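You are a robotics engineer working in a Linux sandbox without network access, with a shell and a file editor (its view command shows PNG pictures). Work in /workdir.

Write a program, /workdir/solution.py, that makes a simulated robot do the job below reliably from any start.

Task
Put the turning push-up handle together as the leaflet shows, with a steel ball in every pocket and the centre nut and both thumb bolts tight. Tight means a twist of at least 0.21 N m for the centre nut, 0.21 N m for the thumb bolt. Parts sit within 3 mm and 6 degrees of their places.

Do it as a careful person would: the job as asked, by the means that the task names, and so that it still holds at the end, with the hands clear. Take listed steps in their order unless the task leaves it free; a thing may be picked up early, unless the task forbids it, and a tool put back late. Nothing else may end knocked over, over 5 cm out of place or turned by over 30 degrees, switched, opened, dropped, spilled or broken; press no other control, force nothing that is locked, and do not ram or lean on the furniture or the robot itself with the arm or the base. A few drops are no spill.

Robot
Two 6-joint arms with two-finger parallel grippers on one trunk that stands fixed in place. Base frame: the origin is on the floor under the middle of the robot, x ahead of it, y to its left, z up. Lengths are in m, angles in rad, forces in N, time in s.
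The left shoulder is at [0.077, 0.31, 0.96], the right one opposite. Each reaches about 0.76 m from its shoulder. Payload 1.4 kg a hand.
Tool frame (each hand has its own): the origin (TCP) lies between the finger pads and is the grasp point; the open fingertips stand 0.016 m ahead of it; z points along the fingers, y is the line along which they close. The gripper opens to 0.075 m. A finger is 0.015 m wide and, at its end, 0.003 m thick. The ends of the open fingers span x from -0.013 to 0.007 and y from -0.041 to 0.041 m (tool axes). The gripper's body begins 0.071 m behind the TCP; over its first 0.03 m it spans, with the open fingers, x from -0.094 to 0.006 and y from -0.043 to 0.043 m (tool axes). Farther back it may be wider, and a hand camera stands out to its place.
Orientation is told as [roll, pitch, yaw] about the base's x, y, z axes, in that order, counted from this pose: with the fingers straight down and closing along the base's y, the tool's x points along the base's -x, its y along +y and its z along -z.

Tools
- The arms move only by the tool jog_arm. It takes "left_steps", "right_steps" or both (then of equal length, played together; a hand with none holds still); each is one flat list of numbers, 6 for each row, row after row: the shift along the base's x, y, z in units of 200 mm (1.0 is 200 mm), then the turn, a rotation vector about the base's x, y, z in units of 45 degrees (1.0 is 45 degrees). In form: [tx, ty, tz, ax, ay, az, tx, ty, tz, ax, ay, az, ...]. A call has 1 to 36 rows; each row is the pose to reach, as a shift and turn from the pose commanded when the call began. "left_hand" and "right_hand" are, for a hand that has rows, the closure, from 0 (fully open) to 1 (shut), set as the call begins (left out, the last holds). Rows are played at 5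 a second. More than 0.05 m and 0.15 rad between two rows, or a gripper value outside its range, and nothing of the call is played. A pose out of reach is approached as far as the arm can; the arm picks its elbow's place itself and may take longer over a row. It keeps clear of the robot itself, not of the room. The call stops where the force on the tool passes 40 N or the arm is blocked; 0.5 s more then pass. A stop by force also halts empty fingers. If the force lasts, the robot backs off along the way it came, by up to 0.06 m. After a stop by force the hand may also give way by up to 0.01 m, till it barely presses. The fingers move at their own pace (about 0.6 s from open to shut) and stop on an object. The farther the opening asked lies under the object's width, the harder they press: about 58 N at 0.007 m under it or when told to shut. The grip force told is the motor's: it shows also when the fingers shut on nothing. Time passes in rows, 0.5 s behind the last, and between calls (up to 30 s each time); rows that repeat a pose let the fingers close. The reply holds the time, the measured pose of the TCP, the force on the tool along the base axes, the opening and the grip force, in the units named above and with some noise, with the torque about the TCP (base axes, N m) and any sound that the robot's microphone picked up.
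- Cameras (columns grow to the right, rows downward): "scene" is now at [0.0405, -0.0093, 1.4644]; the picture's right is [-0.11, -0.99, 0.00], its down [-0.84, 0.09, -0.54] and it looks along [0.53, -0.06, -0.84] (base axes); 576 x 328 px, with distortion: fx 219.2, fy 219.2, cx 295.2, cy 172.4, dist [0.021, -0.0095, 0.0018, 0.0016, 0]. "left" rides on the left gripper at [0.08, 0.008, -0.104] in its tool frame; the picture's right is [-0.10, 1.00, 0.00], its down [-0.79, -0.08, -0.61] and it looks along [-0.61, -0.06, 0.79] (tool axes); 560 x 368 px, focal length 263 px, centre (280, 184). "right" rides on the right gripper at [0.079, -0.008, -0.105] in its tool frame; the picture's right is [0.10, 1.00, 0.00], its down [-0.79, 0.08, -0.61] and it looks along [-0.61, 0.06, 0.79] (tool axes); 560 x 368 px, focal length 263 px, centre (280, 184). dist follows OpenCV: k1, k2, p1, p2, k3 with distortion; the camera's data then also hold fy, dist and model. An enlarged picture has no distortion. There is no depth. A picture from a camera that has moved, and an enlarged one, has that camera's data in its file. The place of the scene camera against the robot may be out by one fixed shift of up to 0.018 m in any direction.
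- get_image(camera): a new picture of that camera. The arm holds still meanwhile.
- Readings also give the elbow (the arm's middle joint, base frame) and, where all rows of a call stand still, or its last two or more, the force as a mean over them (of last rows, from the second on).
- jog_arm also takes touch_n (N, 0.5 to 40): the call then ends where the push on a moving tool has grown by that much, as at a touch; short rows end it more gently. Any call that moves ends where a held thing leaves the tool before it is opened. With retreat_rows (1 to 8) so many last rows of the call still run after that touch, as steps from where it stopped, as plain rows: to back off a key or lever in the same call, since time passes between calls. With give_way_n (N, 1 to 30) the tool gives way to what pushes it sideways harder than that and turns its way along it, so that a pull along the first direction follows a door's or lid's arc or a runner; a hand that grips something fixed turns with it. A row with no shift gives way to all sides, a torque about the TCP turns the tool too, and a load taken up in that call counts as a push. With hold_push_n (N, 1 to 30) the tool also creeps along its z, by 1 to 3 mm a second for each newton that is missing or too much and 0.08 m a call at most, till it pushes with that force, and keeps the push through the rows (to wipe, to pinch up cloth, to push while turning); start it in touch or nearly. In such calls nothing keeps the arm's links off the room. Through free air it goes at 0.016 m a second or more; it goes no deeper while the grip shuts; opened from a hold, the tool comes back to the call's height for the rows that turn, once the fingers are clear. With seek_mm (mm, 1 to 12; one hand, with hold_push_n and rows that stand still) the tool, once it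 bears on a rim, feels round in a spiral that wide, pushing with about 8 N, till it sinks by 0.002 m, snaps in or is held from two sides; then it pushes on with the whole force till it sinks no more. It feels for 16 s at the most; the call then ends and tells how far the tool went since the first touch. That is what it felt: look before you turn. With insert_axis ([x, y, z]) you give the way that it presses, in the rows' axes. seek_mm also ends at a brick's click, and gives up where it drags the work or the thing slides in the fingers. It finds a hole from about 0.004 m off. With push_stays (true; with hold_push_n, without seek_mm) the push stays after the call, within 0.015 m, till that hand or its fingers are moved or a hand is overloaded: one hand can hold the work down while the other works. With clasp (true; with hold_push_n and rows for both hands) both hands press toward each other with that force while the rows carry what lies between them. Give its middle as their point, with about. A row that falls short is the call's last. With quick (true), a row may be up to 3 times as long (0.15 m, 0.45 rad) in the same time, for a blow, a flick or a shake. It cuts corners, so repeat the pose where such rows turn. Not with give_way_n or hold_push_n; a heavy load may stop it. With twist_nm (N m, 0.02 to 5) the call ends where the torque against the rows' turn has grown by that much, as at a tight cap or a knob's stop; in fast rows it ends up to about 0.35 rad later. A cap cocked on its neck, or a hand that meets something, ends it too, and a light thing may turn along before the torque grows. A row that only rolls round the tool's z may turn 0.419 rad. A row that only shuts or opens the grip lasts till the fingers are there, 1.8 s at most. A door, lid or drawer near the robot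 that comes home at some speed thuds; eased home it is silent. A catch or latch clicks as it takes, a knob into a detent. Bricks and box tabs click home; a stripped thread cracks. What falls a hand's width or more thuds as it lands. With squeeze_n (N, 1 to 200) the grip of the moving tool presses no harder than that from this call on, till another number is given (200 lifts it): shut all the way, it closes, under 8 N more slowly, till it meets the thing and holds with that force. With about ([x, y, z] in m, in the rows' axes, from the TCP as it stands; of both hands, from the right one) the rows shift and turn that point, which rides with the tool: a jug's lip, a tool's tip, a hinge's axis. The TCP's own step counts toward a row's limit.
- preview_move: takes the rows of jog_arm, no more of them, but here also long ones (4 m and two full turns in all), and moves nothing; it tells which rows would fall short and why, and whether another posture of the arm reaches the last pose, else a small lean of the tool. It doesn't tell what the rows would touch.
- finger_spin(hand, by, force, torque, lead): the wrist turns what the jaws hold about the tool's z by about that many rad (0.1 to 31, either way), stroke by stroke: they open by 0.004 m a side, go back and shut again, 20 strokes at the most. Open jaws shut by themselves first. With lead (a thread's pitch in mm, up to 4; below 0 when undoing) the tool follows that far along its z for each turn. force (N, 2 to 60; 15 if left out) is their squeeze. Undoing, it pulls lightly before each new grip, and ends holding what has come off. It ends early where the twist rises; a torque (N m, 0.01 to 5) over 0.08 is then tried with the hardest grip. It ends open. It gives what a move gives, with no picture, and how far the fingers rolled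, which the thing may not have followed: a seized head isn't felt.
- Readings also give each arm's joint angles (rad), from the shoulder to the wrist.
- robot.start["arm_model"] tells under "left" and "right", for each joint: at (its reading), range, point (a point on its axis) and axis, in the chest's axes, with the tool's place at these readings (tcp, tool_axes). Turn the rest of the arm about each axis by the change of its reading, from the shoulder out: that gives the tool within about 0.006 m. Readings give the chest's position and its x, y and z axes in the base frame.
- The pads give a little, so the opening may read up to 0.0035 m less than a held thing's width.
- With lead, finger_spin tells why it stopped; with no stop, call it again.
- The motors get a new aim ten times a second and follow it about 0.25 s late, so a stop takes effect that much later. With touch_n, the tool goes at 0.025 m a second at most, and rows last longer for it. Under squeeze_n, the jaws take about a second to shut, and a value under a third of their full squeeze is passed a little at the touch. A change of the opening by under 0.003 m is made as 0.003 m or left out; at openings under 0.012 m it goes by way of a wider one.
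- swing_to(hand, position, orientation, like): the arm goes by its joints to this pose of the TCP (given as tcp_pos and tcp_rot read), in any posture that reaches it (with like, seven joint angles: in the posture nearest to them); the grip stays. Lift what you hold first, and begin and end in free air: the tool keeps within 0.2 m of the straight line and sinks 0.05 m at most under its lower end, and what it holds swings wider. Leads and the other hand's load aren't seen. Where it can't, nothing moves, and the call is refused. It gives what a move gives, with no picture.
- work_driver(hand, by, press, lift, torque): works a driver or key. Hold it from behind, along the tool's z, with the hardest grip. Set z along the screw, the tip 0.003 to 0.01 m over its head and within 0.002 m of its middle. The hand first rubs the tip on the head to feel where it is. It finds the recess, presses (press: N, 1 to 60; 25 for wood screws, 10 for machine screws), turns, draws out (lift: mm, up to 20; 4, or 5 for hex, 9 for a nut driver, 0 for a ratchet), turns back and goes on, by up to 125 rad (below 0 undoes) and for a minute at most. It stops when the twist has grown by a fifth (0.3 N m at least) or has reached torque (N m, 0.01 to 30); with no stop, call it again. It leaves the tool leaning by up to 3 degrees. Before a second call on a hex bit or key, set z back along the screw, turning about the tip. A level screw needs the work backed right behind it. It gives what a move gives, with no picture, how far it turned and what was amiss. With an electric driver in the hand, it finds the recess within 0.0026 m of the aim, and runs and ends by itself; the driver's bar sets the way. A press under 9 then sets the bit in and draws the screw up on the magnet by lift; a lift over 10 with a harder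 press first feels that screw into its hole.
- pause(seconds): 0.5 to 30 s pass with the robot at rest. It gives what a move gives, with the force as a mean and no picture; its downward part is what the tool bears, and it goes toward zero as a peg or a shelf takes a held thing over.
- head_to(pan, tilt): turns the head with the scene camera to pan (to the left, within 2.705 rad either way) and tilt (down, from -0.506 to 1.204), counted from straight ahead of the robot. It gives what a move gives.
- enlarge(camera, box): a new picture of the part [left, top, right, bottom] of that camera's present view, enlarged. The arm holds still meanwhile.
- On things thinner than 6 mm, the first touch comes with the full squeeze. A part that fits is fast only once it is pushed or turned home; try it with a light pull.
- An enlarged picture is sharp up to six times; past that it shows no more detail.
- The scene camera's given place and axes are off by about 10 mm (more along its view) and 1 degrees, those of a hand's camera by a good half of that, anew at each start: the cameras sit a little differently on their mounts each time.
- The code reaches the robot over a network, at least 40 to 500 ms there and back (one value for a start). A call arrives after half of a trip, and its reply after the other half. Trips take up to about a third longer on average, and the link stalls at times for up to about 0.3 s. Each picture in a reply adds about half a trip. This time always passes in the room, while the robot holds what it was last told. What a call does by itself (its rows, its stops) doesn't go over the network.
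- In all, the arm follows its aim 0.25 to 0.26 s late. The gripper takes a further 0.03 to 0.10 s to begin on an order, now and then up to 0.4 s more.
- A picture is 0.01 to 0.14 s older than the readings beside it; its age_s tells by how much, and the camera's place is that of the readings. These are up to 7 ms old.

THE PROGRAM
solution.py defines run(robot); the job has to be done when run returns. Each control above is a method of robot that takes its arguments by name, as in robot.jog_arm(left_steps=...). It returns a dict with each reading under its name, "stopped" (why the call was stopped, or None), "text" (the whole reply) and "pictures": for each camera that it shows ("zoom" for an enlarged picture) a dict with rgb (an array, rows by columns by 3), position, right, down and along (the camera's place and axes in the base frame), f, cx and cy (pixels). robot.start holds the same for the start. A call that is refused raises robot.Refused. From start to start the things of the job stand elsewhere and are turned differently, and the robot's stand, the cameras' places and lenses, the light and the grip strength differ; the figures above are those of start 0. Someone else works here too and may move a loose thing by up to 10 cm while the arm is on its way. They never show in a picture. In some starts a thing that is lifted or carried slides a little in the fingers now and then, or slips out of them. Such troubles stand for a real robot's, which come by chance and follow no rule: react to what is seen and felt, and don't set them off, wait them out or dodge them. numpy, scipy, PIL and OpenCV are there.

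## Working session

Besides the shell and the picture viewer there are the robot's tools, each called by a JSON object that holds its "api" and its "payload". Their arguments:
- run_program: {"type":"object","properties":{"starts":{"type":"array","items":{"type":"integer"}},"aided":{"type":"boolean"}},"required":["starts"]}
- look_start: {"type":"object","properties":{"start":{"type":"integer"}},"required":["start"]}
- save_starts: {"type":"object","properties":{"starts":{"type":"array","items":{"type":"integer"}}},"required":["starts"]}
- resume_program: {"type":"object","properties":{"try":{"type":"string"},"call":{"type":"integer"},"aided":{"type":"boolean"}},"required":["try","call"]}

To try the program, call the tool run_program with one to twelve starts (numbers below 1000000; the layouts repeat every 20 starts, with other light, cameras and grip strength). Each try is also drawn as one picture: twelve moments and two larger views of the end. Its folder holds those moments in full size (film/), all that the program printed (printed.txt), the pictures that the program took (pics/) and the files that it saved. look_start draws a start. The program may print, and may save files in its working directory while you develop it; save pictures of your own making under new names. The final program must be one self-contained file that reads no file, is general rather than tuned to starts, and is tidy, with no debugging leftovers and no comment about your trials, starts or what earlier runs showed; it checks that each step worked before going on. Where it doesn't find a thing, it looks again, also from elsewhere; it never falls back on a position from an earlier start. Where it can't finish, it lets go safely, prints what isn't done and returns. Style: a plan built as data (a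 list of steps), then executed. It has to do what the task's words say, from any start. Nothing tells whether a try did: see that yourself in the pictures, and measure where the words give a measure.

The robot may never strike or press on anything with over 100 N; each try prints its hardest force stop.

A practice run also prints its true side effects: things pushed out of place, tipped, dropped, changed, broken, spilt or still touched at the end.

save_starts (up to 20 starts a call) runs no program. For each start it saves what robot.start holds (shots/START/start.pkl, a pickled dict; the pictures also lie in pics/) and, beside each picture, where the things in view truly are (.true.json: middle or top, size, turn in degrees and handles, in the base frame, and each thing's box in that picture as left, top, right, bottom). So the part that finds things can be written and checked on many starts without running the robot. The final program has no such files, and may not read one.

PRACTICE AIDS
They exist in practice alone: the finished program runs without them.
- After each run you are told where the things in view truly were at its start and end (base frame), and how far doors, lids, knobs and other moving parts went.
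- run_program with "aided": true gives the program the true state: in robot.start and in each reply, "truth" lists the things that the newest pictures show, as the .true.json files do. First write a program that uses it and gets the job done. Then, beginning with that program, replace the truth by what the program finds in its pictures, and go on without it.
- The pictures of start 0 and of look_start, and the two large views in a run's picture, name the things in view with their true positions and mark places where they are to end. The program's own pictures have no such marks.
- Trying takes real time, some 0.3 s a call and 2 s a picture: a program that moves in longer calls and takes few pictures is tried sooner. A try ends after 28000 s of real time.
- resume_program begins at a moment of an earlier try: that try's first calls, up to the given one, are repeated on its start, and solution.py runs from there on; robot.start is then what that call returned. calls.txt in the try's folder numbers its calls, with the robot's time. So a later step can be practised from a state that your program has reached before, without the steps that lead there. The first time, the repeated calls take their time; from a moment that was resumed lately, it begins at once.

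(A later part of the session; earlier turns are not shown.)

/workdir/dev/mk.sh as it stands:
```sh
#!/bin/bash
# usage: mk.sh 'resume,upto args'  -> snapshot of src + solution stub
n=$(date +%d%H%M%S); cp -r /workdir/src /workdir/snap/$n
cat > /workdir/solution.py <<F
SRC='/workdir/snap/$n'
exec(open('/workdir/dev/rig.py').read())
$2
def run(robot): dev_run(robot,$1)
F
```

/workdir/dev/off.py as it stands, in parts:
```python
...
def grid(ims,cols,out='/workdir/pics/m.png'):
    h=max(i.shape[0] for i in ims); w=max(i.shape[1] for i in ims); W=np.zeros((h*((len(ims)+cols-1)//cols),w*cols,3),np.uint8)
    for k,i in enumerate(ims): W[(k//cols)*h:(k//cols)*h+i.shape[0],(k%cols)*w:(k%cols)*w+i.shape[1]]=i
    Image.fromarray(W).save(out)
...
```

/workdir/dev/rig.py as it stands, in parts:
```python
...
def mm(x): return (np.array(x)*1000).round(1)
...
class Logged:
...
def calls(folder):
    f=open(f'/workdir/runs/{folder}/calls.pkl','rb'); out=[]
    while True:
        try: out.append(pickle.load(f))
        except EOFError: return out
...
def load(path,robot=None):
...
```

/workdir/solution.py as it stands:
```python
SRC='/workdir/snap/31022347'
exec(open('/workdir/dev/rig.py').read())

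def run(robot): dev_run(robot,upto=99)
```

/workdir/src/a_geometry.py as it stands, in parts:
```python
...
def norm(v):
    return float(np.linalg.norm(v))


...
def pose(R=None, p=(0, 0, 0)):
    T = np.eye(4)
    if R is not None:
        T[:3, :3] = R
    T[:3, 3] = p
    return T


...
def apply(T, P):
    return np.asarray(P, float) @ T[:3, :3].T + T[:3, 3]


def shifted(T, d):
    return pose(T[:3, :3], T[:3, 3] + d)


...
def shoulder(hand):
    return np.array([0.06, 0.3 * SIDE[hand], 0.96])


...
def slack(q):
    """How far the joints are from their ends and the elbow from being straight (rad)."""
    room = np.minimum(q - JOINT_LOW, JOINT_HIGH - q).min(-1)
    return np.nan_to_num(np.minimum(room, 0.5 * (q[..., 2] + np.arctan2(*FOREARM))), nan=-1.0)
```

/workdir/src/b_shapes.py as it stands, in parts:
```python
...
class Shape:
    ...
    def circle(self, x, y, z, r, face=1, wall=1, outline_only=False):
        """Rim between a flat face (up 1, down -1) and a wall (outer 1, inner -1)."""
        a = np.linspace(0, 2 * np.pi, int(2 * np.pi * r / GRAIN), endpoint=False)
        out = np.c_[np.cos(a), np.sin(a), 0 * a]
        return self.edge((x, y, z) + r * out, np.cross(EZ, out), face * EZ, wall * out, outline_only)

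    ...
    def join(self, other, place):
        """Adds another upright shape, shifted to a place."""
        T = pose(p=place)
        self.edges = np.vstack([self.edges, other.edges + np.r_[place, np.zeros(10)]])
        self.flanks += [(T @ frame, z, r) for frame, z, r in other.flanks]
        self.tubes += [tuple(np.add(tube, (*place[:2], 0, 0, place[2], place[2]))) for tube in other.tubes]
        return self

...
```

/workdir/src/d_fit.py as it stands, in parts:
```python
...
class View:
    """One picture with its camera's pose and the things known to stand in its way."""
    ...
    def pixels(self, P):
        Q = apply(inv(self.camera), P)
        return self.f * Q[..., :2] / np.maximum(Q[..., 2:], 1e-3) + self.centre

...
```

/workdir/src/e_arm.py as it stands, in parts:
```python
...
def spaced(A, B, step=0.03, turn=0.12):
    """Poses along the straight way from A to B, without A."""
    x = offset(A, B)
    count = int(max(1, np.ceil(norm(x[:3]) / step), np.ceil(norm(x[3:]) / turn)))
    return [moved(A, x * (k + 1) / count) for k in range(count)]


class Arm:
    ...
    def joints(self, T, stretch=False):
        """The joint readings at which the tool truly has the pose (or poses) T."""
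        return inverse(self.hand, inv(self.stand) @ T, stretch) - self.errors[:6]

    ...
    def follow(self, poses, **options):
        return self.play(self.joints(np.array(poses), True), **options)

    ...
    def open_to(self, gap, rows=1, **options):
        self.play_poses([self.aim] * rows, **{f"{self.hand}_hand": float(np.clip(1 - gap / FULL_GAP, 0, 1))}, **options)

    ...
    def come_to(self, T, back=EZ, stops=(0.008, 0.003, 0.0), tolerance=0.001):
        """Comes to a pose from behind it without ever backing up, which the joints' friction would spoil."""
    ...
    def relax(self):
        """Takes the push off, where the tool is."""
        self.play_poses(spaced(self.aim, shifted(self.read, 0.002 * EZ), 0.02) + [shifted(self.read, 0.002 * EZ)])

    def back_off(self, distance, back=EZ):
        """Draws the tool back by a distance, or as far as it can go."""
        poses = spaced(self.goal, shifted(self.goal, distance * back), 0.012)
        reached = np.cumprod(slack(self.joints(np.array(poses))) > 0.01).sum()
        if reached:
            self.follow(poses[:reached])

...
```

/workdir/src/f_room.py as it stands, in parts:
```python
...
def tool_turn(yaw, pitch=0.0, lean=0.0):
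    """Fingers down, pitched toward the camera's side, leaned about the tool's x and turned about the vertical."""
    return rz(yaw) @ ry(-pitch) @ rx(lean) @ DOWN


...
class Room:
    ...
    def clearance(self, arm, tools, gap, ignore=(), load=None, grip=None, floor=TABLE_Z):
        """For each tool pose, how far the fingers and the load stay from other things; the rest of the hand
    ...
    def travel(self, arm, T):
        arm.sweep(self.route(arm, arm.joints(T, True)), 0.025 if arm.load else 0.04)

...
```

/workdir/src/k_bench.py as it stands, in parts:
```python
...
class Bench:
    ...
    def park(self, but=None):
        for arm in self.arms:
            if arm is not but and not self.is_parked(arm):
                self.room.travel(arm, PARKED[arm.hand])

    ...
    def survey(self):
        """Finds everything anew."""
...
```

```bash
cd /workdir; awk '/STEP 20/,/STEP 21/' runs/044_start0/printed.txt | grep -v "  part" | awk '/wrench/{printf "%s ", $3; next} {print substr($0,1,60)}'; awk '/STEP 19/,/STEP 20/' runs/044_start0/printed.txt | cut -c1-120 | head -24;  awk '/STEP 12/,/STEP 13/' runs/044_start0/printed.txt | grep -v peck| cut -c1-120
```

```text
STEP 20 tighten the second bolt @call 1090 t=1869
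 stance right 0.95 12 [ 90. -30.]
  stroke 0 120 [-1.7  2.3 -1.5] 0.04 0.0274
  stroke 1 119 [-2.8  3.9 -3.1] 0.03 0.0274
   ! stopped in row 14 (right hand): the torque grew by the 
  stroke 2 87 [-1.8  0.2 -3.9] -0.07 0.0274
-0.05 0.04 -0.0 0.04 0.0 0.02 0.01 0.02 -0.05 0.03 -0.01 0.04 -0.02   stroke 3 30 [ 0.5 -0.5 -1.9] -0.04 0.0271
   ! stopped in row 17 (right hand): the torque grew by the 
  stroke 4 109 [-1.3  1.4 -2. ] -0.02 0.0274
-0.05 0.02 -0.0 0.04 -0.01 0.03 0.02 -0.03 -0.01 -0.01 0.02 -0.01 0.02   stroke 5 29 [-0.7 -1.5 -2.6] -0.02 0.0281
  stroke 6 120 [-0.1  1.  -1.2] 0.08 0.0281
  stroke 7 119 [-2.   2.3 -1.6] 0.04 0.0281
   ! stopped in row 10 (right hand): the torque grew by the 
  stroke 8 53 [-3.   0.4 -4.1] -0.06 0.0281
-0.0 0.03 -0.03 0.04 -0.02 0.01 -0.02 0.01 -0.02 0.02 -0.01 -0.0 -0.02   stroke 9 29 [-0.9  0.5 -0.8] -0.0 0.0274
  stroke 10 119 [-0.6  1.6 -0.1] 0.01 0.0277
   ! stopped in row 15 (right hand): the torque grew by the 
  stroke 11 94 [-0.5  1.5 -1.8] -0.01 0.0277
-0.06 0.04 -0.0 -0.01 -0.01 0.0 0.02 0.01 -0.05 0.02 0.04 -0.02 0.04 -0.06   stroke 12 32 [-1.1 -1.9 -4.4] 0.02 0.0277
   ! stopped in row 11 (right hand): the torque grew by the 
  stroke 13 63 [-2.4  0.6 -3.4] -0.01 0.0281
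-0.06 -0.0 0.02 -0.0 0.01 -0.0 -0.03 0.03 0.02 -0.01 0.02 0.0 0.03 0.03 0.01 0.01   stroke 14 37 [-0.3 -0.4 -4.5] -0.01 0.0281
   ! stopped in row 17 (right hand): the torque grew by the 
  stroke 15 114 [-0.4  0.9  0.2] -0.02 0.0277
-0.08 -0.05 -0.01 0.03 0.04 0.01 -0.0 0.03 0.02 0.0 0.0 -0.04 0.05   stroke 16 29 [-0.8 -0.6 -1.1] -0.02 0.0274
   ! stopped in row 11 (right hand): the torque grew by the 
  stroke 17 71 [-2.   0.7 -2.6] -0.01 0.0281
-0.09 -0.05 -0.03 -0.0 0.02 0.04 0.04 0.01 0.03 -0.03 0.0 0.05 -0.01   stroke 18 30 [ 0.3  0.3 -0.4] -0.01 0.0271
   ! stopped in row 7 (right hand): the torque grew by the a
  stroke 19 44 [-0.2  0.2 -0.1] -0.01 0.0277
0.01 0.09 0.11 0.13 0.19 0.21 0.23 0.24 0.17 0.24 0.26 0.31 0.32 0.35 0.32 0.38   TRUTH base[0,0,27] bush[-1,-1,25] disc[0,0,41] bar[-1,0,10
STEP 21 take the hands away @call 1360 t=2505
STEP 19 put the second bolt in @call 960 t=1706
 take bolt [ 0.551 -0.25   0.749] right cost 2.91 [18, 18]
  loose bolt 0.87 244 [ -5.7   0.3  -0.4 -31.7 -55.6 -50.8]
  loose bolt 0.8 254 [-0.3 -1.6 -0.8  5.5 -3.6 -7.4]
  load 0.97 388 [-1.4  0.5  3.1 -5.2 47.7 -4.6] 0.0281
  load 0.87 257 [  0.8  -0.3  -1.8   8.   59.9 -10. ] 0.0281
 take bolt [ 0.437 -0.374  0.749] right cost 2.13 [27, 55]
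  loose bolt 0.88 165 [   0.1   -0.3    2.1 -101.6 -240.1  -17.6]
  loose bolt 0.87 192 [ -1.   -0.   -3.3 -43.9  16.6  10.1]
  load 0.93 152 [ 0.  -0.1 -0.   6.8  2.8  0.3] 0.0274
  load 0.86 152 [ 0.8 -0.4  0.2 -1.6 -5.   3.8] 0.0274
  part bar 0.41 150 [-3.   0.4  1.  -0.4  0.2 -3.3]
  part bar 0.41 101 [-3.   0.7  0.8 -0.2 -0.1 -7.4]
put the second bolt in: the handle's bar isn't where it was
  load 0.89 150 [ 1.  -0.9 -1.  -6.3  9.  -8.6] 0.0274
  survey base [ 0.503 -0.064  0.752] weak {} missing [] built 14
 take bolt [ 0.441 -0.367  0.749] right cost 2.12 [27, 55]
  loose bolt 0.85 171 [ -5.3  -4.6   2.6 168.3 307.3 -76.2]
  loose bolt 0.82 183 [ -1.3  -1.   -3.9 -43.2  25.3   6.4]
  load 0.91 152 [   0.7   -0.1    0.6  -33.  -100.    18. ] 0.0274
  load 0.77 155 [ 1.  -0.8 -0.7 -3.8 -2.2 -6.9] 0.0274
  part bar 0.83 143 [ -0.1   3.    2.8  -1.1  -0.8 -14.3]
  load 0.84 149 [ 0.8  0.8  0.5 13.1 -7.5  2.4] 0.0274
  part bar 0.85 215 [  1.9  -0.4   0.2   4.4  -0.7 -25.7]
STEP 12 put the nut on the stud @call 345 t=505
 take nut [0.557 0.21  0.748] left cost 0.94 [20, 20]
  loose nut 0.91 145 [-2.6  2.2  2.1  1.   0.2 48. ]
  loose nut 0.87 204 [-0.5  0.1 -0.1  2.1  0.  -0.2]
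  load 0.84 204 [ 0.3  0.4 -0.7  8.1 -3.9  4.5] 0.0304
  load 0.84 204 [ 0.9 -1.9  2.4 -1.1 -5.3 -2.4] 0.0304
  part disc 0.93 468 [ 1.2 -0.5  0.3  0.3 -3.5 20.1]
  load 0.83 205 [-0.  -1.   0.3  1.9 -3.3  6. ] 0.0304
  part disc 0.93 494 [ 0.4  1.  -0.1  0.9 -3.8  2.4]
  load 0.84 205 [-0.5 -0.5  1.5  7.9 -0.8  0.4] 0.03
  part disc 0.92 402 [ 0.1  0.2  0.3  0.8 -4.   0.5]
  part nut 0.89 205 [-2.1  2.1  1.3  2.  -0.9 -5.8]
  TRUTH base[0,0,27] bush[-1,0,25] disc[-1,-1,41] nut[0,0,54]
STEP 13 tighten the nut @call 445 t=690
```

```bash
cd /workdir; cat dev/off.py | head -60; cat > dev/tr.py <<'E'
# usage: tr.py RUN from to name...   -> truth of things relative to base along the calls
import sys
exec(open('/workdir/dev/rig.py').read())
run,a,b=sys.argv[1],int(sys.argv[2]),int(sys.argv[3]); C=calls(run)
for n in range(a,min(b,len(C))):
    name,k,r=C[n]; tr=r.get('truth') or []
    base=[t for t in tr if t['name']=='handle base']
    c=np.array(base[0]['centre'])*(1,1,0)+(0,0,.74) if base else np.zeros(3)
    hand='left' if any(x.startswith('left') for x in k) or k.get('camera')=='left' else 'right'
    print(n,name[:3],hand[0],mm(r[hand+'_tcp_pos']) if hand+'_tcp_pos' in r else '',r.get(hand+'_finger_gap',''),' '.join(f"{t['name'].split()[-1]}{mm(np.array(t['centre'])-c)}t{t['tilt']}" for t in tr if any(w in t['name'] for w in sys.argv[4:]) and (not base or norm(np.array(t['centre'])-c)<.15)))
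E
python dev/tr.py 044_start10 296 328 disc
```

```text
exec(open('/workdir/dev/rig.py').read())
from PIL import Image
def grid(ims,cols,out='/workdir/pics/m.png'):
    h=max(i.shape[0] for i in ims); w=max(i.shape[1] for i in ims); W=np.zeros((h*((len(ims)+cols-1)//cols),w*cols,3),np.uint8)
    for k,i in enumerate(ims): W[(k//cols)*h:(k//cols)*h+i.shape[0],(k%cols)*w:(k%cols)*w+i.shape[1]]=i
    Image.fromarray(W).save(out)
def draw(v,items,k=1,screens=(),text='',gamma=1):
    im=cv2.resize(v.rgb,None,fx=k,fy=k,interpolation=cv2.INTER_CUBIC)
    if gamma!=1: im=(255*(im/255.)**gamma).astype(np.uint8)
    for i,(sh,T) in enumerate(items):
        P,uv,n=v.trace(sh,T,screens,5)
        for u in uv: cv2.circle(im,tuple(np.round((u+.5)*k-.5).astype(int).tolist()),1 if k>1 else 0,[(0,255,0),(0,255,255),(255,255,0)][i%3],-1)
    if text: cv2.putText(im,text,(4,14),0,0.45,(255,255,0),1)
    return im
def opic(run,name):
    f=f'/workdir/runs/{run}/pics/{name}'; p=json.load(open(f+'.json')); p['rgb']=np.array(Image.open(f+'.png').convert('RGB')); return p
def oarm(st,h):
    a=Arm.__new__(Arm); a.hand=h; a.load=a.grip=a.way=None; a.told_mount=st[h][2]; a.aim=st[h][1]; a.f=263.1; a.frame=np.array([560,368]); a.assume(st[h][0]); return a
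def oview(run,name,a,gap):
    v=View(opic(run,name)); a.read=v.read=v.told@inv(a.told_mount); v.tool=a.tool; v.camera=v.tool@a.mount; v.screens=[(finger_shape(gap)[1],v.tool)]; return v
def ostate(run,name='state.pkl'): return pickle.load(open(f'/workdir/runs/{run}/{name}','rb'))
def names(run): return [os.path.basename(f)[:-4] for f in sorted(glob.glob(f'/workdir/runs/{run}/pics/*.png'),key=lambda f:int(f.split('/')[-1].split('_')[0]))]
296 enl r   
297 jog r [468.4 -75.3 824.9] 0.0313 disc[-2. -3. 70.]t1
298 enl r   disc[-2. -3. 70.]t1
299 enl r   disc[-2. -3. 70.]t1
300 jog r [470.1 -73.5 819.7] 0.0313 disc[-1. -2. 66.]t0
301 jog r [469.4 -73.9 814.7] 0.0313 disc[-1. -2. 61.]t0
302 jog r [470.5 -73.2 811.9] 0.0313 disc[-1.  0. 59.]t0
303 enl r   disc[-1.  0. 59.]t0
304 enl r   disc[-1.  0. 59.]t0
305 jog r [469.8 -75.1 815. ] 0.0313 disc[-2. -2. 61.]t1
306 jog r [468.9 -75.  811.3] 0.0313 disc[-2. -2. 57.]t1
307 jog r [470.2 -74.6 807.8] 0.0313 disc[-1. -1. 54.]t0
308 jog r [471.7 -73.2 809.5] 0.0313 disc[ 1.  0. 56.]t0
309 jog r [472.4 -73.9 809. ] 0.0313 disc[ 1.  0. 56.]t0
310 jog r [469.7 -74.7 805.4] 0.0313 disc[-2. -2. 51.]t0
311 jog r [470.1 -74.9 804.6] 0.0313 disc[-1. -2. 51.]t0
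312 jog r [471.4 -74.7 811.5] 0.0313 disc[ 0. -2. 57.]t0
313 jog r [469.1 -75.1 804.5] 0.0313 disc[-1. -2. 51.]t0
314 jog r [473.6 -73.2 813.3] 0.0313 disc[ 3.  0. 60.]t0
315 jog r [470.6 -75.3 804.5] 0.0313 disc[ 0. -2. 51.]t0
316 jog r [473.  -73.  808.9] 0.0313 disc[ 2. -1. 55.]t0
317 jog r [471.3 -74.6 804.2] 0.0313 disc[ 0. -2. 51.]t0
318 jog r [473.7 -72.6 809.6] 0.0313 disc[ 3. -1. 56.]t1
319 jog r [470.6 -75.4 803.8] 0.0313 disc[ 0. -2. 51.]t0
320 jog r [471.4 -73.4 806.1] 0.0313 disc[ 1. -1. 52.]t0
321 jog r [471.  -73.8 804. ] 0.0313 disc[ 0. -1. 51.]t0
322 jog r [471.6 -73.2 807. ] 0.0313 disc[ 1. -1. 54.]t0
323 jog r [470.6 -73.8 804. ] 0.0313 disc[ 0. -1. 51.]t0
324 jog r [471.  -73.  805.1] 0.0313 disc[ 0. -1. 51.]t0
325 jog r [470.9 -73.6 803.8] 0.0313 disc[ 0. -1. 51.]t0
326 jog r [470.6 -73.5 806.4] 0.0313 disc[ 0. -1. 53.]t1
327 jog r [470.  -75.5 803.4] 0.0313 disc[-1. -1. 51.]t1
```

```bash
cd /workdir; python dev/tr.py 044_start0 362 442 nut | awk '{print $1,$2,$4,$5,$6,$7,$8,$9,$10,$11,$12}' | grep -v "6[4-9]\.\]\|7[0-9]\.\]" | cut -c1-70; grep -l seek_mm runs/*/solution.py runs/*/*.py 2>/dev/null | sort -u | head; ls runs/044_start0 | head -30
```

```text
362 enl nut[-2. -2. 80.]t0      
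363 jog [488.7 -64.2 842.9] 0.0304 nut[-1. -4. 81.]t0  
372 jog [487.8 -63.7 824.6] 0.0304 nut[-1. -3. 63.]t0  
374 jog [490.1 -63.9 824.9] 0.0304 nut[ 0. -4. 63.]t0 
375 jog [489.2 -63.5 824.1] 0.0304 nut[ 0. -3. 63.]t0 
377 jog [488.8 -63.7 824.4] 0.0304 nut[ 0. -3. 63.]t0 
379 jog [488.4 -63.5 824.2] 0.0304 nut[-1. -3. 63.]t0  
381 jog [490. -64.6 824.1] 0.0304 nut[ 1. -4. 63.]t0 
383 jog [489.7 -63.1 823.8] 0.0304 nut[ 0. -3. 63.]t0 
385 jog [489.9 -63.8 824.2] 0.03 nut[ 0. -3. 63.]t0 
387 jog [490.8 -64.1 823.7] 0.03 nut[ 1. -4. 63.]t0 
388 jog [489.2 -64.9 824.4] 0.03 nut[ 0. -4. 63.]t0 
389 jog [489.8 -64.6 823.7] 0.03 nut[ 0. -4. 63.]t0 
391 jog [490.9 -64.5 824.4] 0.03 nut[ 1. -3. 63.]t0 
393 jog [491.5 -63.1 823.3] 0.03 nut[ 2. -3. 63.]t0 
394 jog [491.9 -63.3 824.2] 0.03 nut[ 2. -3. 63.]t0 
395 jog [490.8 -63.2 823.7] 0.03 nut[ 1. -2. 63.]t0 
397 jog [488.1 -63.8 823.8] 0.03 nut[-1. -2. 63.]t1  
398 jog [488.6 -63.6 824. ] 0.03 nut[-1. -3. 63.]t1 
399 jog [488.6 -64.3 823.3] 0.03 nut[-1. -3. 63.]t1  
401 jog [490.5 -64.1 823.4] 0.03 nut[ 1. -3. 63.]t0 
402 jog [488.7 -64.2 823.9] 0.03 nut[ 0. -3. 63.]t0 
412 jog [490.1 -62.9 823.3] 0.03 nut[ 0. -2. 63.]t0 
414 jog [489.5 -63.5 823.2] 0.03 nut[ 0. -2. 63.]t0 
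416 jog [488.4 -64.1 823.4] 0.03 nut[-1. -2. 63.]t1  
418 jog [489. -65.4 823. ] 0.03 nut[ 0. -3. 63.]t1
420 jog [490.7 -64.7 822.9] 0.03 nut[ 1. -3. 63.]t1 
421 jog [489.9 -64.3 823.4] 0.03 nut[ 0. -3. 63.]t1 
422 jog [489.8 -64.2 823. ] 0.03 nut[ 0. -3. 63.]t0
424 jog [489.7 -64.7 822.5] 0.03 nut[ 1. -3. 63.]t0 
425 jog [490.2 -63. 823.7] 0.03 nut[ 0. -2. 63.]t0 
426 jog [489.8 -63.6 822.6] 0.03 nut[ 0. -2. 63.]t1 
428 jog [491.3 -63.8 822.9] 0.03 nut[ 1. -2. 63.]t1 
430 jog [490.3 -62.9 822.7] 0.03 nut[ 1. -2. 63.]t0 
432 jog [490.5 -62.6 822.7] 0.03 nut[ 1. -1. 63.]t1 
434 jog [491. -64.3 822.5] 0.0304 nut[ 2. -2. 63.]t1 
436 jog [489.7 -63.9 822.5] 0.0304 nut[ 1. -2. 63.]t1 
438 jog [491.8 -64.3 822.8] 0.0304 nut[ 2. -2. 63.]t1 
440 jog [488.7 -62. 818.9] 0.0304 nut[ 0. 0. 59.]t1 
441 jog [488.5 -61.9 813.9] 0.0304 nut[ 0. 0. 54.]t0 
runs/010_start10/solution.py
runs/013_start10/solution.py
runs/014_start10/solution.py
runs/023_start10/solution.py
calls.pkl
calls.txt
film
film.png
map.pkl
pics
printed.txt
solution.py
step0.pkl
step1.pkl
step10.pkl
step11.pkl
step12.pkl
step13.pkl
step14.pkl
step15.pkl
step16.pkl
step17.pkl
step18.pkl
step19.pkl
step2.pkl
step20.pkl
step21.pkl
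step3.pkl
step4.pkl
step5.pkl
step6.pkl
step7.pkl
step8.pkl
step9.pkl
```

```bash
cd /workdir; python dev/tr.py 044_start0 356 374 nut disc| cut -c1-110; python dev/tr.py 044_start0 402 413 nut disc| cut -c1-110; ls runs/044_start0/pics | grep png | awk -F_ '$1>355 && $1<412' | tr '\n' ' '; sed -n 360,368p runs/044_start0/calls.txt | cut -c1-200; grep -n -A6 seek_mm runs/023_start10/solution.py | head -30
```

```text
356 jog l [541.9 210.8 765.1] 0.0304 disc[-1. -1. 41.]t0
357 jog l [538.1 211.5 766.3] 0.0304 disc[-1. -1. 41.]t0
358 jog l [535.7 211.7 796.9] 0.0304 disc[-1. -1. 41.]t0
359 enl l   disc[-1. -1. 41.]t0
360 jog l [487.2 -63.6 842.2] 0.0304 disc[-1. -1. 41.]t0 nut[ 2. -6. 86.]t1
361 enl l   disc[-1. -1. 41.]t0 nut[ 0. -3. 82.]t0
362 enl l   disc[-1. -1. 41.]t0 nut[-2. -2. 80.]t0
363 jog l [488.7 -64.2 842.9] 0.0304 disc[-1. -1. 41.]t0 nut[-1. -4. 81.]t0
364 jog l [490.4 -64.7 833.7] 0.0304 disc[-1. -1. 41.]t0 nut[ 1. -5. 72.]t0
365 jog l [491.4 -65.7 830.4] 0.0304 disc[-1. -1. 41.]t0 nut[ 2. -6. 69.]t0
366 jog l [488.6 -64.6 828.2] 0.0304 disc[-1. -1. 41.]t0 nut[ 0. -4. 66.]t0
367 jog l [489.6 -64.7 826.5] 0.0304 disc[-1. -1. 41.]t0 nut[ 0. -4. 64.]t0
368 enl l   disc[-1. -1. 41.]t0 nut[ 0. -4. 64.]t0
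369 enl l   disc[-1. -1. 41.]t0 nut[ 0. -4. 64.]t0
370 jog l [488.1 -62.5 832.5] 0.0304 disc[-1. -1. 41.]t0 nut[-2. -2. 70.]t0
371 jog l [491.9 -65.2 837.9] 0.0304 disc[-1. -1. 41.]t0 nut[ 2. -5. 76.]t1
372 jog l [487.8 -63.7 824.6] 0.0304 disc[-1. -1. 41.]t0 nut[-1. -3. 63.]t0
373 jog l [491.6 -65.  827.6] 0.0304 disc[-1. -1. 41.]t0 nut[ 2. -5. 66.]t1
402 jog l [488.7 -64.2 823.9] 0.03 disc[-1. -1. 41.]t0 nut[ 0. -3. 63.]t0
403 jog l [490.2 -64.6 834. ] 0.03 disc[-1. -1. 41.]t0 nut[ 1. -4. 73.]t0
404 jog l [488.5 -63.  829.4] 0.03 disc[-1. -1. 41.]t0 nut[-1. -2. 68.]t1
405 jog l [489.3 -63.5 827. ] 0.03 disc[-1. -1. 41.]t0 nut[ 0. -3. 65.]t1
406 enl l   disc[-1. -1. 41.]t0 nut[ 0. -3. 65.]t1
407 enl l   disc[-1. -1. 41.]t0 nut[ 0. -3. 65.]t1
408 jog l [488.5 -63.8 833.4] 0.03 disc[-1. -1. 41.]t0 nut[-1. -3. 73.]t0
409 jog l [491.6 -63.7 832. ] 0.03 disc[-1. -1. 41.]t0 nut[ 2. -4. 72.]t0
410 jog l [486.9 -63.  824.2] 0.03 disc[-1. -1. 41.]t0 nut[-2. -1. 64.]t0
411 jog l [493.7 -66.1 831.5] 0.03 disc[-1. -1. 41.]t0 nut[ 4. -6. 71.]t1
412 jog l [490.1 -62.9 823.3] 0.03 disc[-1.  0. 41.]t0 nut[ 0. -2. 63.]t0
366_zoom.png 367_zoom.png 370_zoom.png 385_zoom.png 386_zoom.png 390_zoom.png 393_zoom.png 401_zoom.png 403_zoom.png 404_zoom.png 410_zoom.png 411_zoom.png 360 618.3 s jog_arm
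361 618.5 s enlarge
362 619.0 s enlarge
363 620.7 s jog_arm
364 623.1 s jog_arm
365 624.5 s jog_arm
366 625.6 s jog_arm
367 626.6 s jog_arm
368 626.8 s enlarge
19:        arm.follow([arm.goal]*3,hold_push_n=8,seek_mm=3,insert_axis=[0,0,-1]); state('seek')
20-        arm.let_up(.018); state('up'); xheld(arm); xtarget(room,arm,disc)
```

```bash
cd /workdir; cat dev/t30.py; python - <<'E'
import pickle,numpy as np
S=pickle.load(open('/workdir/dev/survey.pkl','rb'))
print(type(S), list(S)[:3] if isinstance(S,dict) else len(S))
x=S[0]; print(type(x), x[:2] if isinstance(x,list) else list(x)[:5])
M=pickle.load(open('/workdir/dev/maps.pkl','rb')); print(type(M),list(M), type(M[0]), list(M[0]) if isinstance(M[0],dict) else '')
E
```

```text
exec(open('/workdir/dev/off.py').read())
M=pickle.load(open('dev/maps.pkl','rb')); st=ostate('013_start10')
for h in SIDE: print(inverse(h,PARKED[h]),slack(inverse(h,PARKED[h])))
for s in map(int,sys.argv[1:]):
    b=object.__new__(Bench); b.robot=None; b.room=Room(); b.head_error=None; b.handle={}; b.blanks=[]; b.arms=[oarm(st,h) for h in SIDE]; b.park=lambda *a:0
    for a in b.arms: a.assume(np.zeros(18))
    head_picture=lambda r: View(M[s]); os.chdir('/tmp'); b.survey(); base=b.handle['base']; out=[]
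    def go(kind,targets,rise,prices=0.):
        for t in b.loose(kind):
            t0=time.time(); e=Errand(b.room,t,grasps_for(kind),targets,rise,prices); w=e.best(b.arms)
            out.append(f"{kind.name} "+(f"{w.arm.hand[0]}{w.cost:.1f}{slants(w)}".replace(' ','') if w else 'NONE'))
            if not w:
                got=[]; b.take=lambda w: got.append(w); b.put_down=lambda *a:0
                try: b.move_within_reach([e]); out[-1]+=f"->{got[0].arm.hand[0]}{got[0].cost:.1f}{slants(got[0])}w{got[0].width}({time.time()-t0:.0f}s)".replace(' ','')
                except Trouble: out[-1]+='!!!'
        for t in b.loose(kind): b.room.things.remove(t)
        return w
    def add(name,kind,T): b.handle[name]=Thing(kind,T); b.room.things.append(b.handle[name])
    t1=time.time()
    go(BALL,alike(BALL,b.pocket(0)),.03); go(BUSH,alike(BUSH,shifted(base.pose,.012*EZ)),.06)
    tg=alike(DISC,shifted(base.pose,.028*EZ)); pr=np.tile([foresight(b,T) for T in tg[:18]],2); out.append(f'prices {pr.min():.1f}-{pr.max():.1f}')
    w=go(DISC,tg,.05,pr-pr.min()); D=w.target if w else tg[pr.argmin()]; add('disc',DISC,D)
    z=best_stance(b.room,b.arms,D[:3,3]+.011*EZ,0,.026,[base],(0,)); out.append(f'press {z.arm.hand[0]}{z.cost:.1f}p{z.pitch/DEG:.0f}')
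    go(NUT,alike(NUT,shifted(base.pose,.046*EZ)),.04)
    z=best_stance(b.room,b.arms,base.pose[:3,3]+.05*EZ,.006,.042,[],(120,60)); out.append(f'screw {z.arm.hand[0]}{z.cost:.1f}p{z.pitch/DEG:.0f}s{np.ptp(z.yaws)/DEG:.0f}' if z else 'screw NONE')
    go(UPRIGHT,alike(UPRIGHT,D@pose(p=(SOCKET_X,0,.017))),.045)
    for sd in (1,-1): add(('u',sd),UPRIGHT,D@pose(p=(sd*SOCKET_X,0,.017)))
    B=shifted(D,(BAR_SEAT-DISC_SEAT)*EZ); go(BAR,alike(BAR,B),.04); add('bar',BAR,B)
    far=max((1,-1),key=lambda sd:norm(apply(B,(sd*SOCKET_X,0,0))-shoulder('right')))
    go(BOLT,alike(BOLT,B@pose(p=(far*SOCKET_X,0,-.022))),.05)
    for sd in (1,-1):
        z=best_stance(b.room,b.arms,apply(B,(sd*SOCKET_X,0,.02)),.0045,.042,[],(120,60)); out.append(f'screw {z.arm.hand[0]}{z.cost:.1f}p{z.pitch/DEG:.0f}s{np.ptp(z.yaws)/DEG:.0f}' if z else 'screw NONE')
    print(s,f'{time.time()-t1:.0f}s',', '.join(out))
<class 'dict'> [0, 1, 2]
<class 'list'> [('bronze bush', array([0.564, 0.273, 0.753]), '-140.0', '0'), ('centre nut', array([0.546, 0.215, 0.748]), '9.0', '0')]
<class 'dict'> [0, 1, 2, 3, 4, 5, 6, 7, 8, 9] <class 'dict'> ['rgb', 'f', 'cx', 'cy', 'right', 'down', 'along', 'position']
```

```bash
cd /workdir; cat > dev/t31.py <<'E'
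exec(open('/workdir/dev/off.py').read())
M=pickle.load(open('dev/maps.pkl','rb'))
ims=[]
for s in map(int,sys.argv[1:]):
    v=View(M[s]); im=v.rgb.copy()
    for h in SIDE:
        for r in (.56,.645):
            P=shoulder(h)*(1,1,0)+(0,0,.74)+r*np.array([[np.cos(a),np.sin(a),0] for a in np.linspace(-1.5,1.5,90)])
            for u in v.pixels(P): cv2.circle(im,tuple(u.astype(int).tolist()),2,(0,255,0),-1)
    im=im[60:600,700:1600]; cv2.putText(im,str(s),(10,30),0,1,(255,255,0),2); ims.append(cv2.resize(im,None,fx=.75,fy=.75,interpolation=cv2.INTER_AREA))
grid(ims,2)
E
python dev/t31.py 2 4 5 8
```

```text
(no output)
```

View /workdir/pics/m.png

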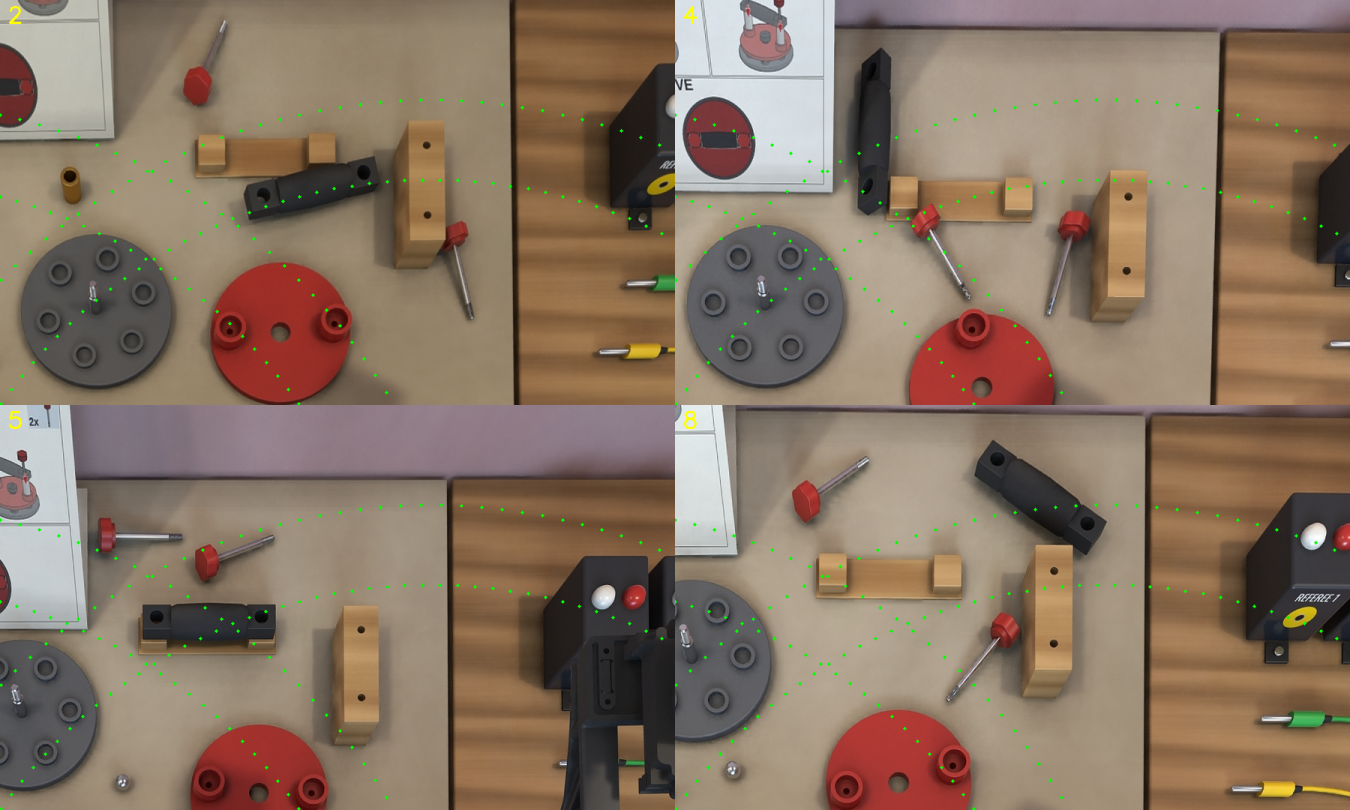

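```bash
cd /workdir; dev/mk.sh 'upto=0' "$(cat <<'E'
def dev_run(robot,upto):
    robot=Logged(robot); bench=load('/workdir/runs/044_start0/step2.pkl',robot); arm=bench.arms[0]; bench.park(arm); arm.open_to(0.02)
    for pitch,lean in ((50,0),(60,0),(72,0),(60,20)):
        R=tool_turn(0,pitch*DEG,lean*DEG); cam=(R@np.array([.082,0,-.113]))[2]; z=TABLE_Z-cam+.026
        T=pose(R,(.66,.41,z+.03)); bench.room.travel(arm,T); arm.come_to(shifted(T,-.015*EZ)); out=[]
        for k in range(14):
            arm.follow(spaced(arm.goal,shifted(arm.goal,-.004*EZ),.002)+[shifted(arm.goal,-.004*EZ)]*2)
            out.append((round(1000*(apply(arm.tool,(.082,0,-.113))[2]-TABLE_Z),1),round(1000*(apply(arm.tool,(0,0,.016))[2]-TABLE_Z),1),round(arm.force[2])))
            if len(out)>3 and out[-4][0]-out[-1][0]<4: break
        print(pitch,lean,out)
        arm.relax(); arm.back_off(.05)
E
)"
```

```text
(no output)
```

{"api": "resume_program", "payload": {"try": "044_start0", "call": 72, "aided": true}}

```text
start 0: the program crashed; ended at 118 s after 1 calls; force stops 0; side effects: none; picture: runs/045_start0/film.png
truly, at the start (base frame, m): handle base middle [0.496, -0.056, 0.767], turned -178.0 degrees; steel ball middle [0.523, 0.119, 0.748], turned -114.0 degrees; steel ball middle [0.511, 0.298, 0.748], turned -3.0 degrees; steel ball middle [0.358, 0.175, 0.748], turned 97.0 degrees; steel ball middle [0.592, 0.349, 0.748], turned -9.0 degrees; steel ball middle [0.381, -0.101, 0.748], turned -12.0 degrees; bronze bush middle [0.564, 0.273, 0.753], turned -140.0 degrees; turning disc middle [0.393, -0.304, 0.753], turned -101.0 degrees; grip bar middle [0.69, -0.342, 0.756], turned 179.0 degrees; upright middle [0.359, 0.226, 0.77], turned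 -38.0 degrees; upright middle [0.372, 0.315, 0.77], turned -49.0 degrees; centre nut middle [0.546, 0.215, 0.748], turned 9.0 degrees; thumb bolt middle [0.535, -0.245, 0.749], turned -174.0 degrees; thumb bolt middle [0.703, -0.183, 0.749], turned 167.0 degrees; pencil middle [0.42, 0.7, 0.964], turned -100.0 degrees; top accessory chest drawer middle [0.465, 0.82, 0.863], slid to 0.0 (shut 0.0, open 0.375)
truly, at the end (base frame, m): handle base middle [0.496, -0.056, 0.767], turned -178.0 degrees; steel ball middle [0.511, 0.298, 0.748], turned -3.0 degrees; steel ball middle [0.358, 0.175, 0.748], turned 97.0 degrees; steel ball middle [0.592, 0.349, 0.748], turned -9.0 degrees; bronze bush middle [0.564, 0.273, 0.753], turned -140.0 degrees; turning disc middle [0.393, -0.304, 0.753], turned -101.0 degrees; grip bar middle [0.69, -0.342, 0.756], turned 179.0 degrees; upright middle [0.359, 0.226, 0.77], turned -38.0 degrees; upright middle [0.372, 0.315, 0.77], turned -49.0 degrees; centre nut middle [0.546, 0.215, 0.748], turned 9.0 degrees; thumb bolt middle [0.535, -0.245, 0.749], turned -174.0 degrees; thumb bolt middle [0.703, -0.183, 0.749], turned 167.0 degrees; pencil middle [0.42, 0.7, 0.964], turned -100.0 degrees; yellow plug middle [0.405, -0.611, 0.747], turned 1.0 degrees; green plug middle [0.477, -0.641, 0.747], turned 1.0 degrees
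truly, parts that move: top accessory chest drawer slides from 0 (shut) to 375 (open) mm: 0 at the start, 0 to 0 on the way, 0 at the end
Traceback (most recent call last):
  File "solution.py", line 14, in run
    def run(robot): dev_run(robot,upto=0)
                    ~~~~~~~^^^^^^^^^^^^^^
  File "solution.py", line 7, in dev_run
    T=pose(R,(.66,.41,z+.03)); bench.room.travel(arm,T); arm.come_to(shifted(T,-.015*EZ)); out=[]
                               ~~~~~~~~~~~~~~~~~^^^^^^^
  File "/workdir/snap/31032248/f_room.py", line 101, in travel
    arm.sweep(self.route(arm, arm.joints(T, True)), 0.025 if arm.load else 0.04)
              ~~~~~~~~~~^^^^^^^^^^^^^^^^^^^^^^^^^^
  File "/workdir/snap/31032248/f_room.py", line 97, in route
    raise Trouble(f"the {arm.hand} arm has no free way")
<run_path>.Trouble: the left arm has no free way
```

```bash
cd /workdir; python - <<'E'
exec(open('/workdir/dev/off.py').read())
b=load('/workdir/runs/044_start0/step2.pkl'); arm=b.arms[0]
print(b.table.pose[:3,3],b.table.half)
for x,y in ((.66,.41),(.6,.41),(.56,.40),(.56,.38),(.62,.0),(.66,-.0)):
  for pitch,lean in ((50,0),(72,0)):
    R=tool_turn(0,pitch*DEG,lean*DEG); cam=(R@np.array([.082,0,-.113]))[2]; z=TABLE_Z-cam+.026
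    T=pose(R,(x,y,z+.03)); print(x,y,pitch,round(z-.74,3),b.room.clearance(arm,T[None],.02,floor=0),slack(arm.joints(T)))
E
```

```text
[ 0.566 -0.026  0.74 ] [0.244 0.463 0.   ]
0.66 0.41 50 0.016 [0.011] 0.6158743564376485
0.66 0.41 72 0.069 [0.011] 0.7552406695790457
0.6 0.41 50 0.016 [0.011] 0.7885898393887809
0.6 0.41 72 0.069 [0.011] 0.6035327269248962
0.56 0.4 50 0.016 [0.021] 0.8952740316816785
0.56 0.4 72 0.069 [0.021] 0.4999640872916946
0.56 0.38 50 0.016 [0.036] 0.9086794293643878
0.56 0.38 72 0.069 [0.041] 0.4792112876290102
0.62 0.0 50 0.016 [0.008] 0.4849586844952128
0.62 0.0 72 0.069 [0.008] 0.6761138815435469
0.66 -0.0 50 0.016 [-0.002] 0.322181403889196
0.66 -0.0 72 0.069 [0.007] 0.5683994181409711
```

```bash
cd /workdir; sed -i 's/(.66,.41,z+.03)/(.57,.39,z+.03)/' solution.py; sed -i 's/print(pitch,lean,out)/print(pitch,lean,out[2:])/' solution.py
```

```text
(no output)
```

{"api": "resume_program", "payload": {"try": "044_start0", "call": 72, "aided": true}}

```text
start 0: the program ran to its end; ended at 222 s after 60 calls; force stops 0; side effects: none; picture: runs/046_start0/film.png
truly, at the start (base frame, m): handle base middle [0.496, -0.056, 0.767], turned -178.0 degrees; steel ball middle [0.523, 0.119, 0.748], turned -114.0 degrees; steel ball middle [0.511, 0.298, 0.748], turned -3.0 degrees; steel ball middle [0.358, 0.175, 0.748], turned 97.0 degrees; steel ball middle [0.592, 0.349, 0.748], turned -9.0 degrees; steel ball middle [0.381, -0.101, 0.748], turned -12.0 degrees; bronze bush middle [0.564, 0.273, 0.753], turned -140.0 degrees; turning disc middle [0.393, -0.304, 0.753], turned -101.0 degrees; grip bar middle [0.69, -0.342, 0.756], turned 179.0 degrees; upright middle [0.359, 0.226, 0.77], turned -38.0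 degrees; upright middle [0.372, 0.315, 0.77], turned -49.0 degrees; centre nut middle [0.546, 0.215, 0.748], turned 9.0 degrees; thumb bolt middle [0.535, -0.245, 0.749], turned -174.0 degrees; thumb bolt middle [0.703, -0.183, 0.749], turned 167.0 degrees; pencil middle [0.42, 0.7, 0.964], turned -100.0 degrees; top accessory chest drawer middle [0.465, 0.82, 0.863], slid to 0.0 (shut 0.0, open 0.375)
truly, at the end (base frame, m): handle base middle [0.496, -0.056, 0.767], turned -178.0 degrees; steel ball middle [0.523, 0.119, 0.748], turned -114.0 degrees; steel ball middle [0.511, 0.298, 0.748], turned -3.0 degrees; steel ball middle [0.592, 0.349, 0.748], turned -9.0 degrees; steel ball middle [0.573, 0.126, 0.748], turned -56.0 degrees; bronze bush middle [0.564, 0.273, 0.753], turned -140.0 degrees; turning disc middle [0.393, -0.304, 0.753], turned -101.0 degrees; grip bar middle [0.69, -0.342, 0.756], turned 179.0 degrees; upright middle [0.359, 0.226, 0.77], turned -38.0 degrees; upright middle [0.372, 0.315, 0.77], turned -49.0 degrees; centre nut middle [0.546, 0.215, 0.748], turned 9.0 degrees; thumb bolt middle [0.535, -0.245, 0.749], turned -174.0 degrees; thumb bolt middle [0.703, -0.183, 0.749], turned 167.0 degrees; leaflet middle [0.712, 0.143, 0.882], turned -88.0 degrees; pencil middle [0.42, 0.7, 0.964], turned -100.0 degrees; yellow plug middle [0.405, -0.611, 0.747], turned 1.0 degrees
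truly, parts that move: top accessory chest drawer slides from 0 (shut) to 375 (open) mm: 0 at the start, 0 to 0 on the way, 0 at the end
50 0 [(30.1, 9.0, 2), (28.2, 7.4, 4), (27.0, 7.3, 4), (26.3, 7.6, 6)]
60 0 [(27.1, 33.0, 1), (24.6, 30.1, 1), (20.7, 26.4, 0), (17.2, 23.2, 1), (14.7, 20.7, 4), (14.2, 20.2, 7), (13.6, 19.6, 12)]
72 0 [(26.3, 64.7, 1), (23.5, 61.6, 1), (20.0, 58.4, 2), (18.4, 56.8, 5), (18.0, 56.4, 10), (17.5, 55.9, 14)]
60 20 [(29.4, 38.6, 1), (25.4, 34.2, 1), (20.4, 29.2, 2), (16.3, 25.0, 2), (14.1, 22.8, 4), (13.8, 22.5, 7), (13.6, 22.1, 12)]
```

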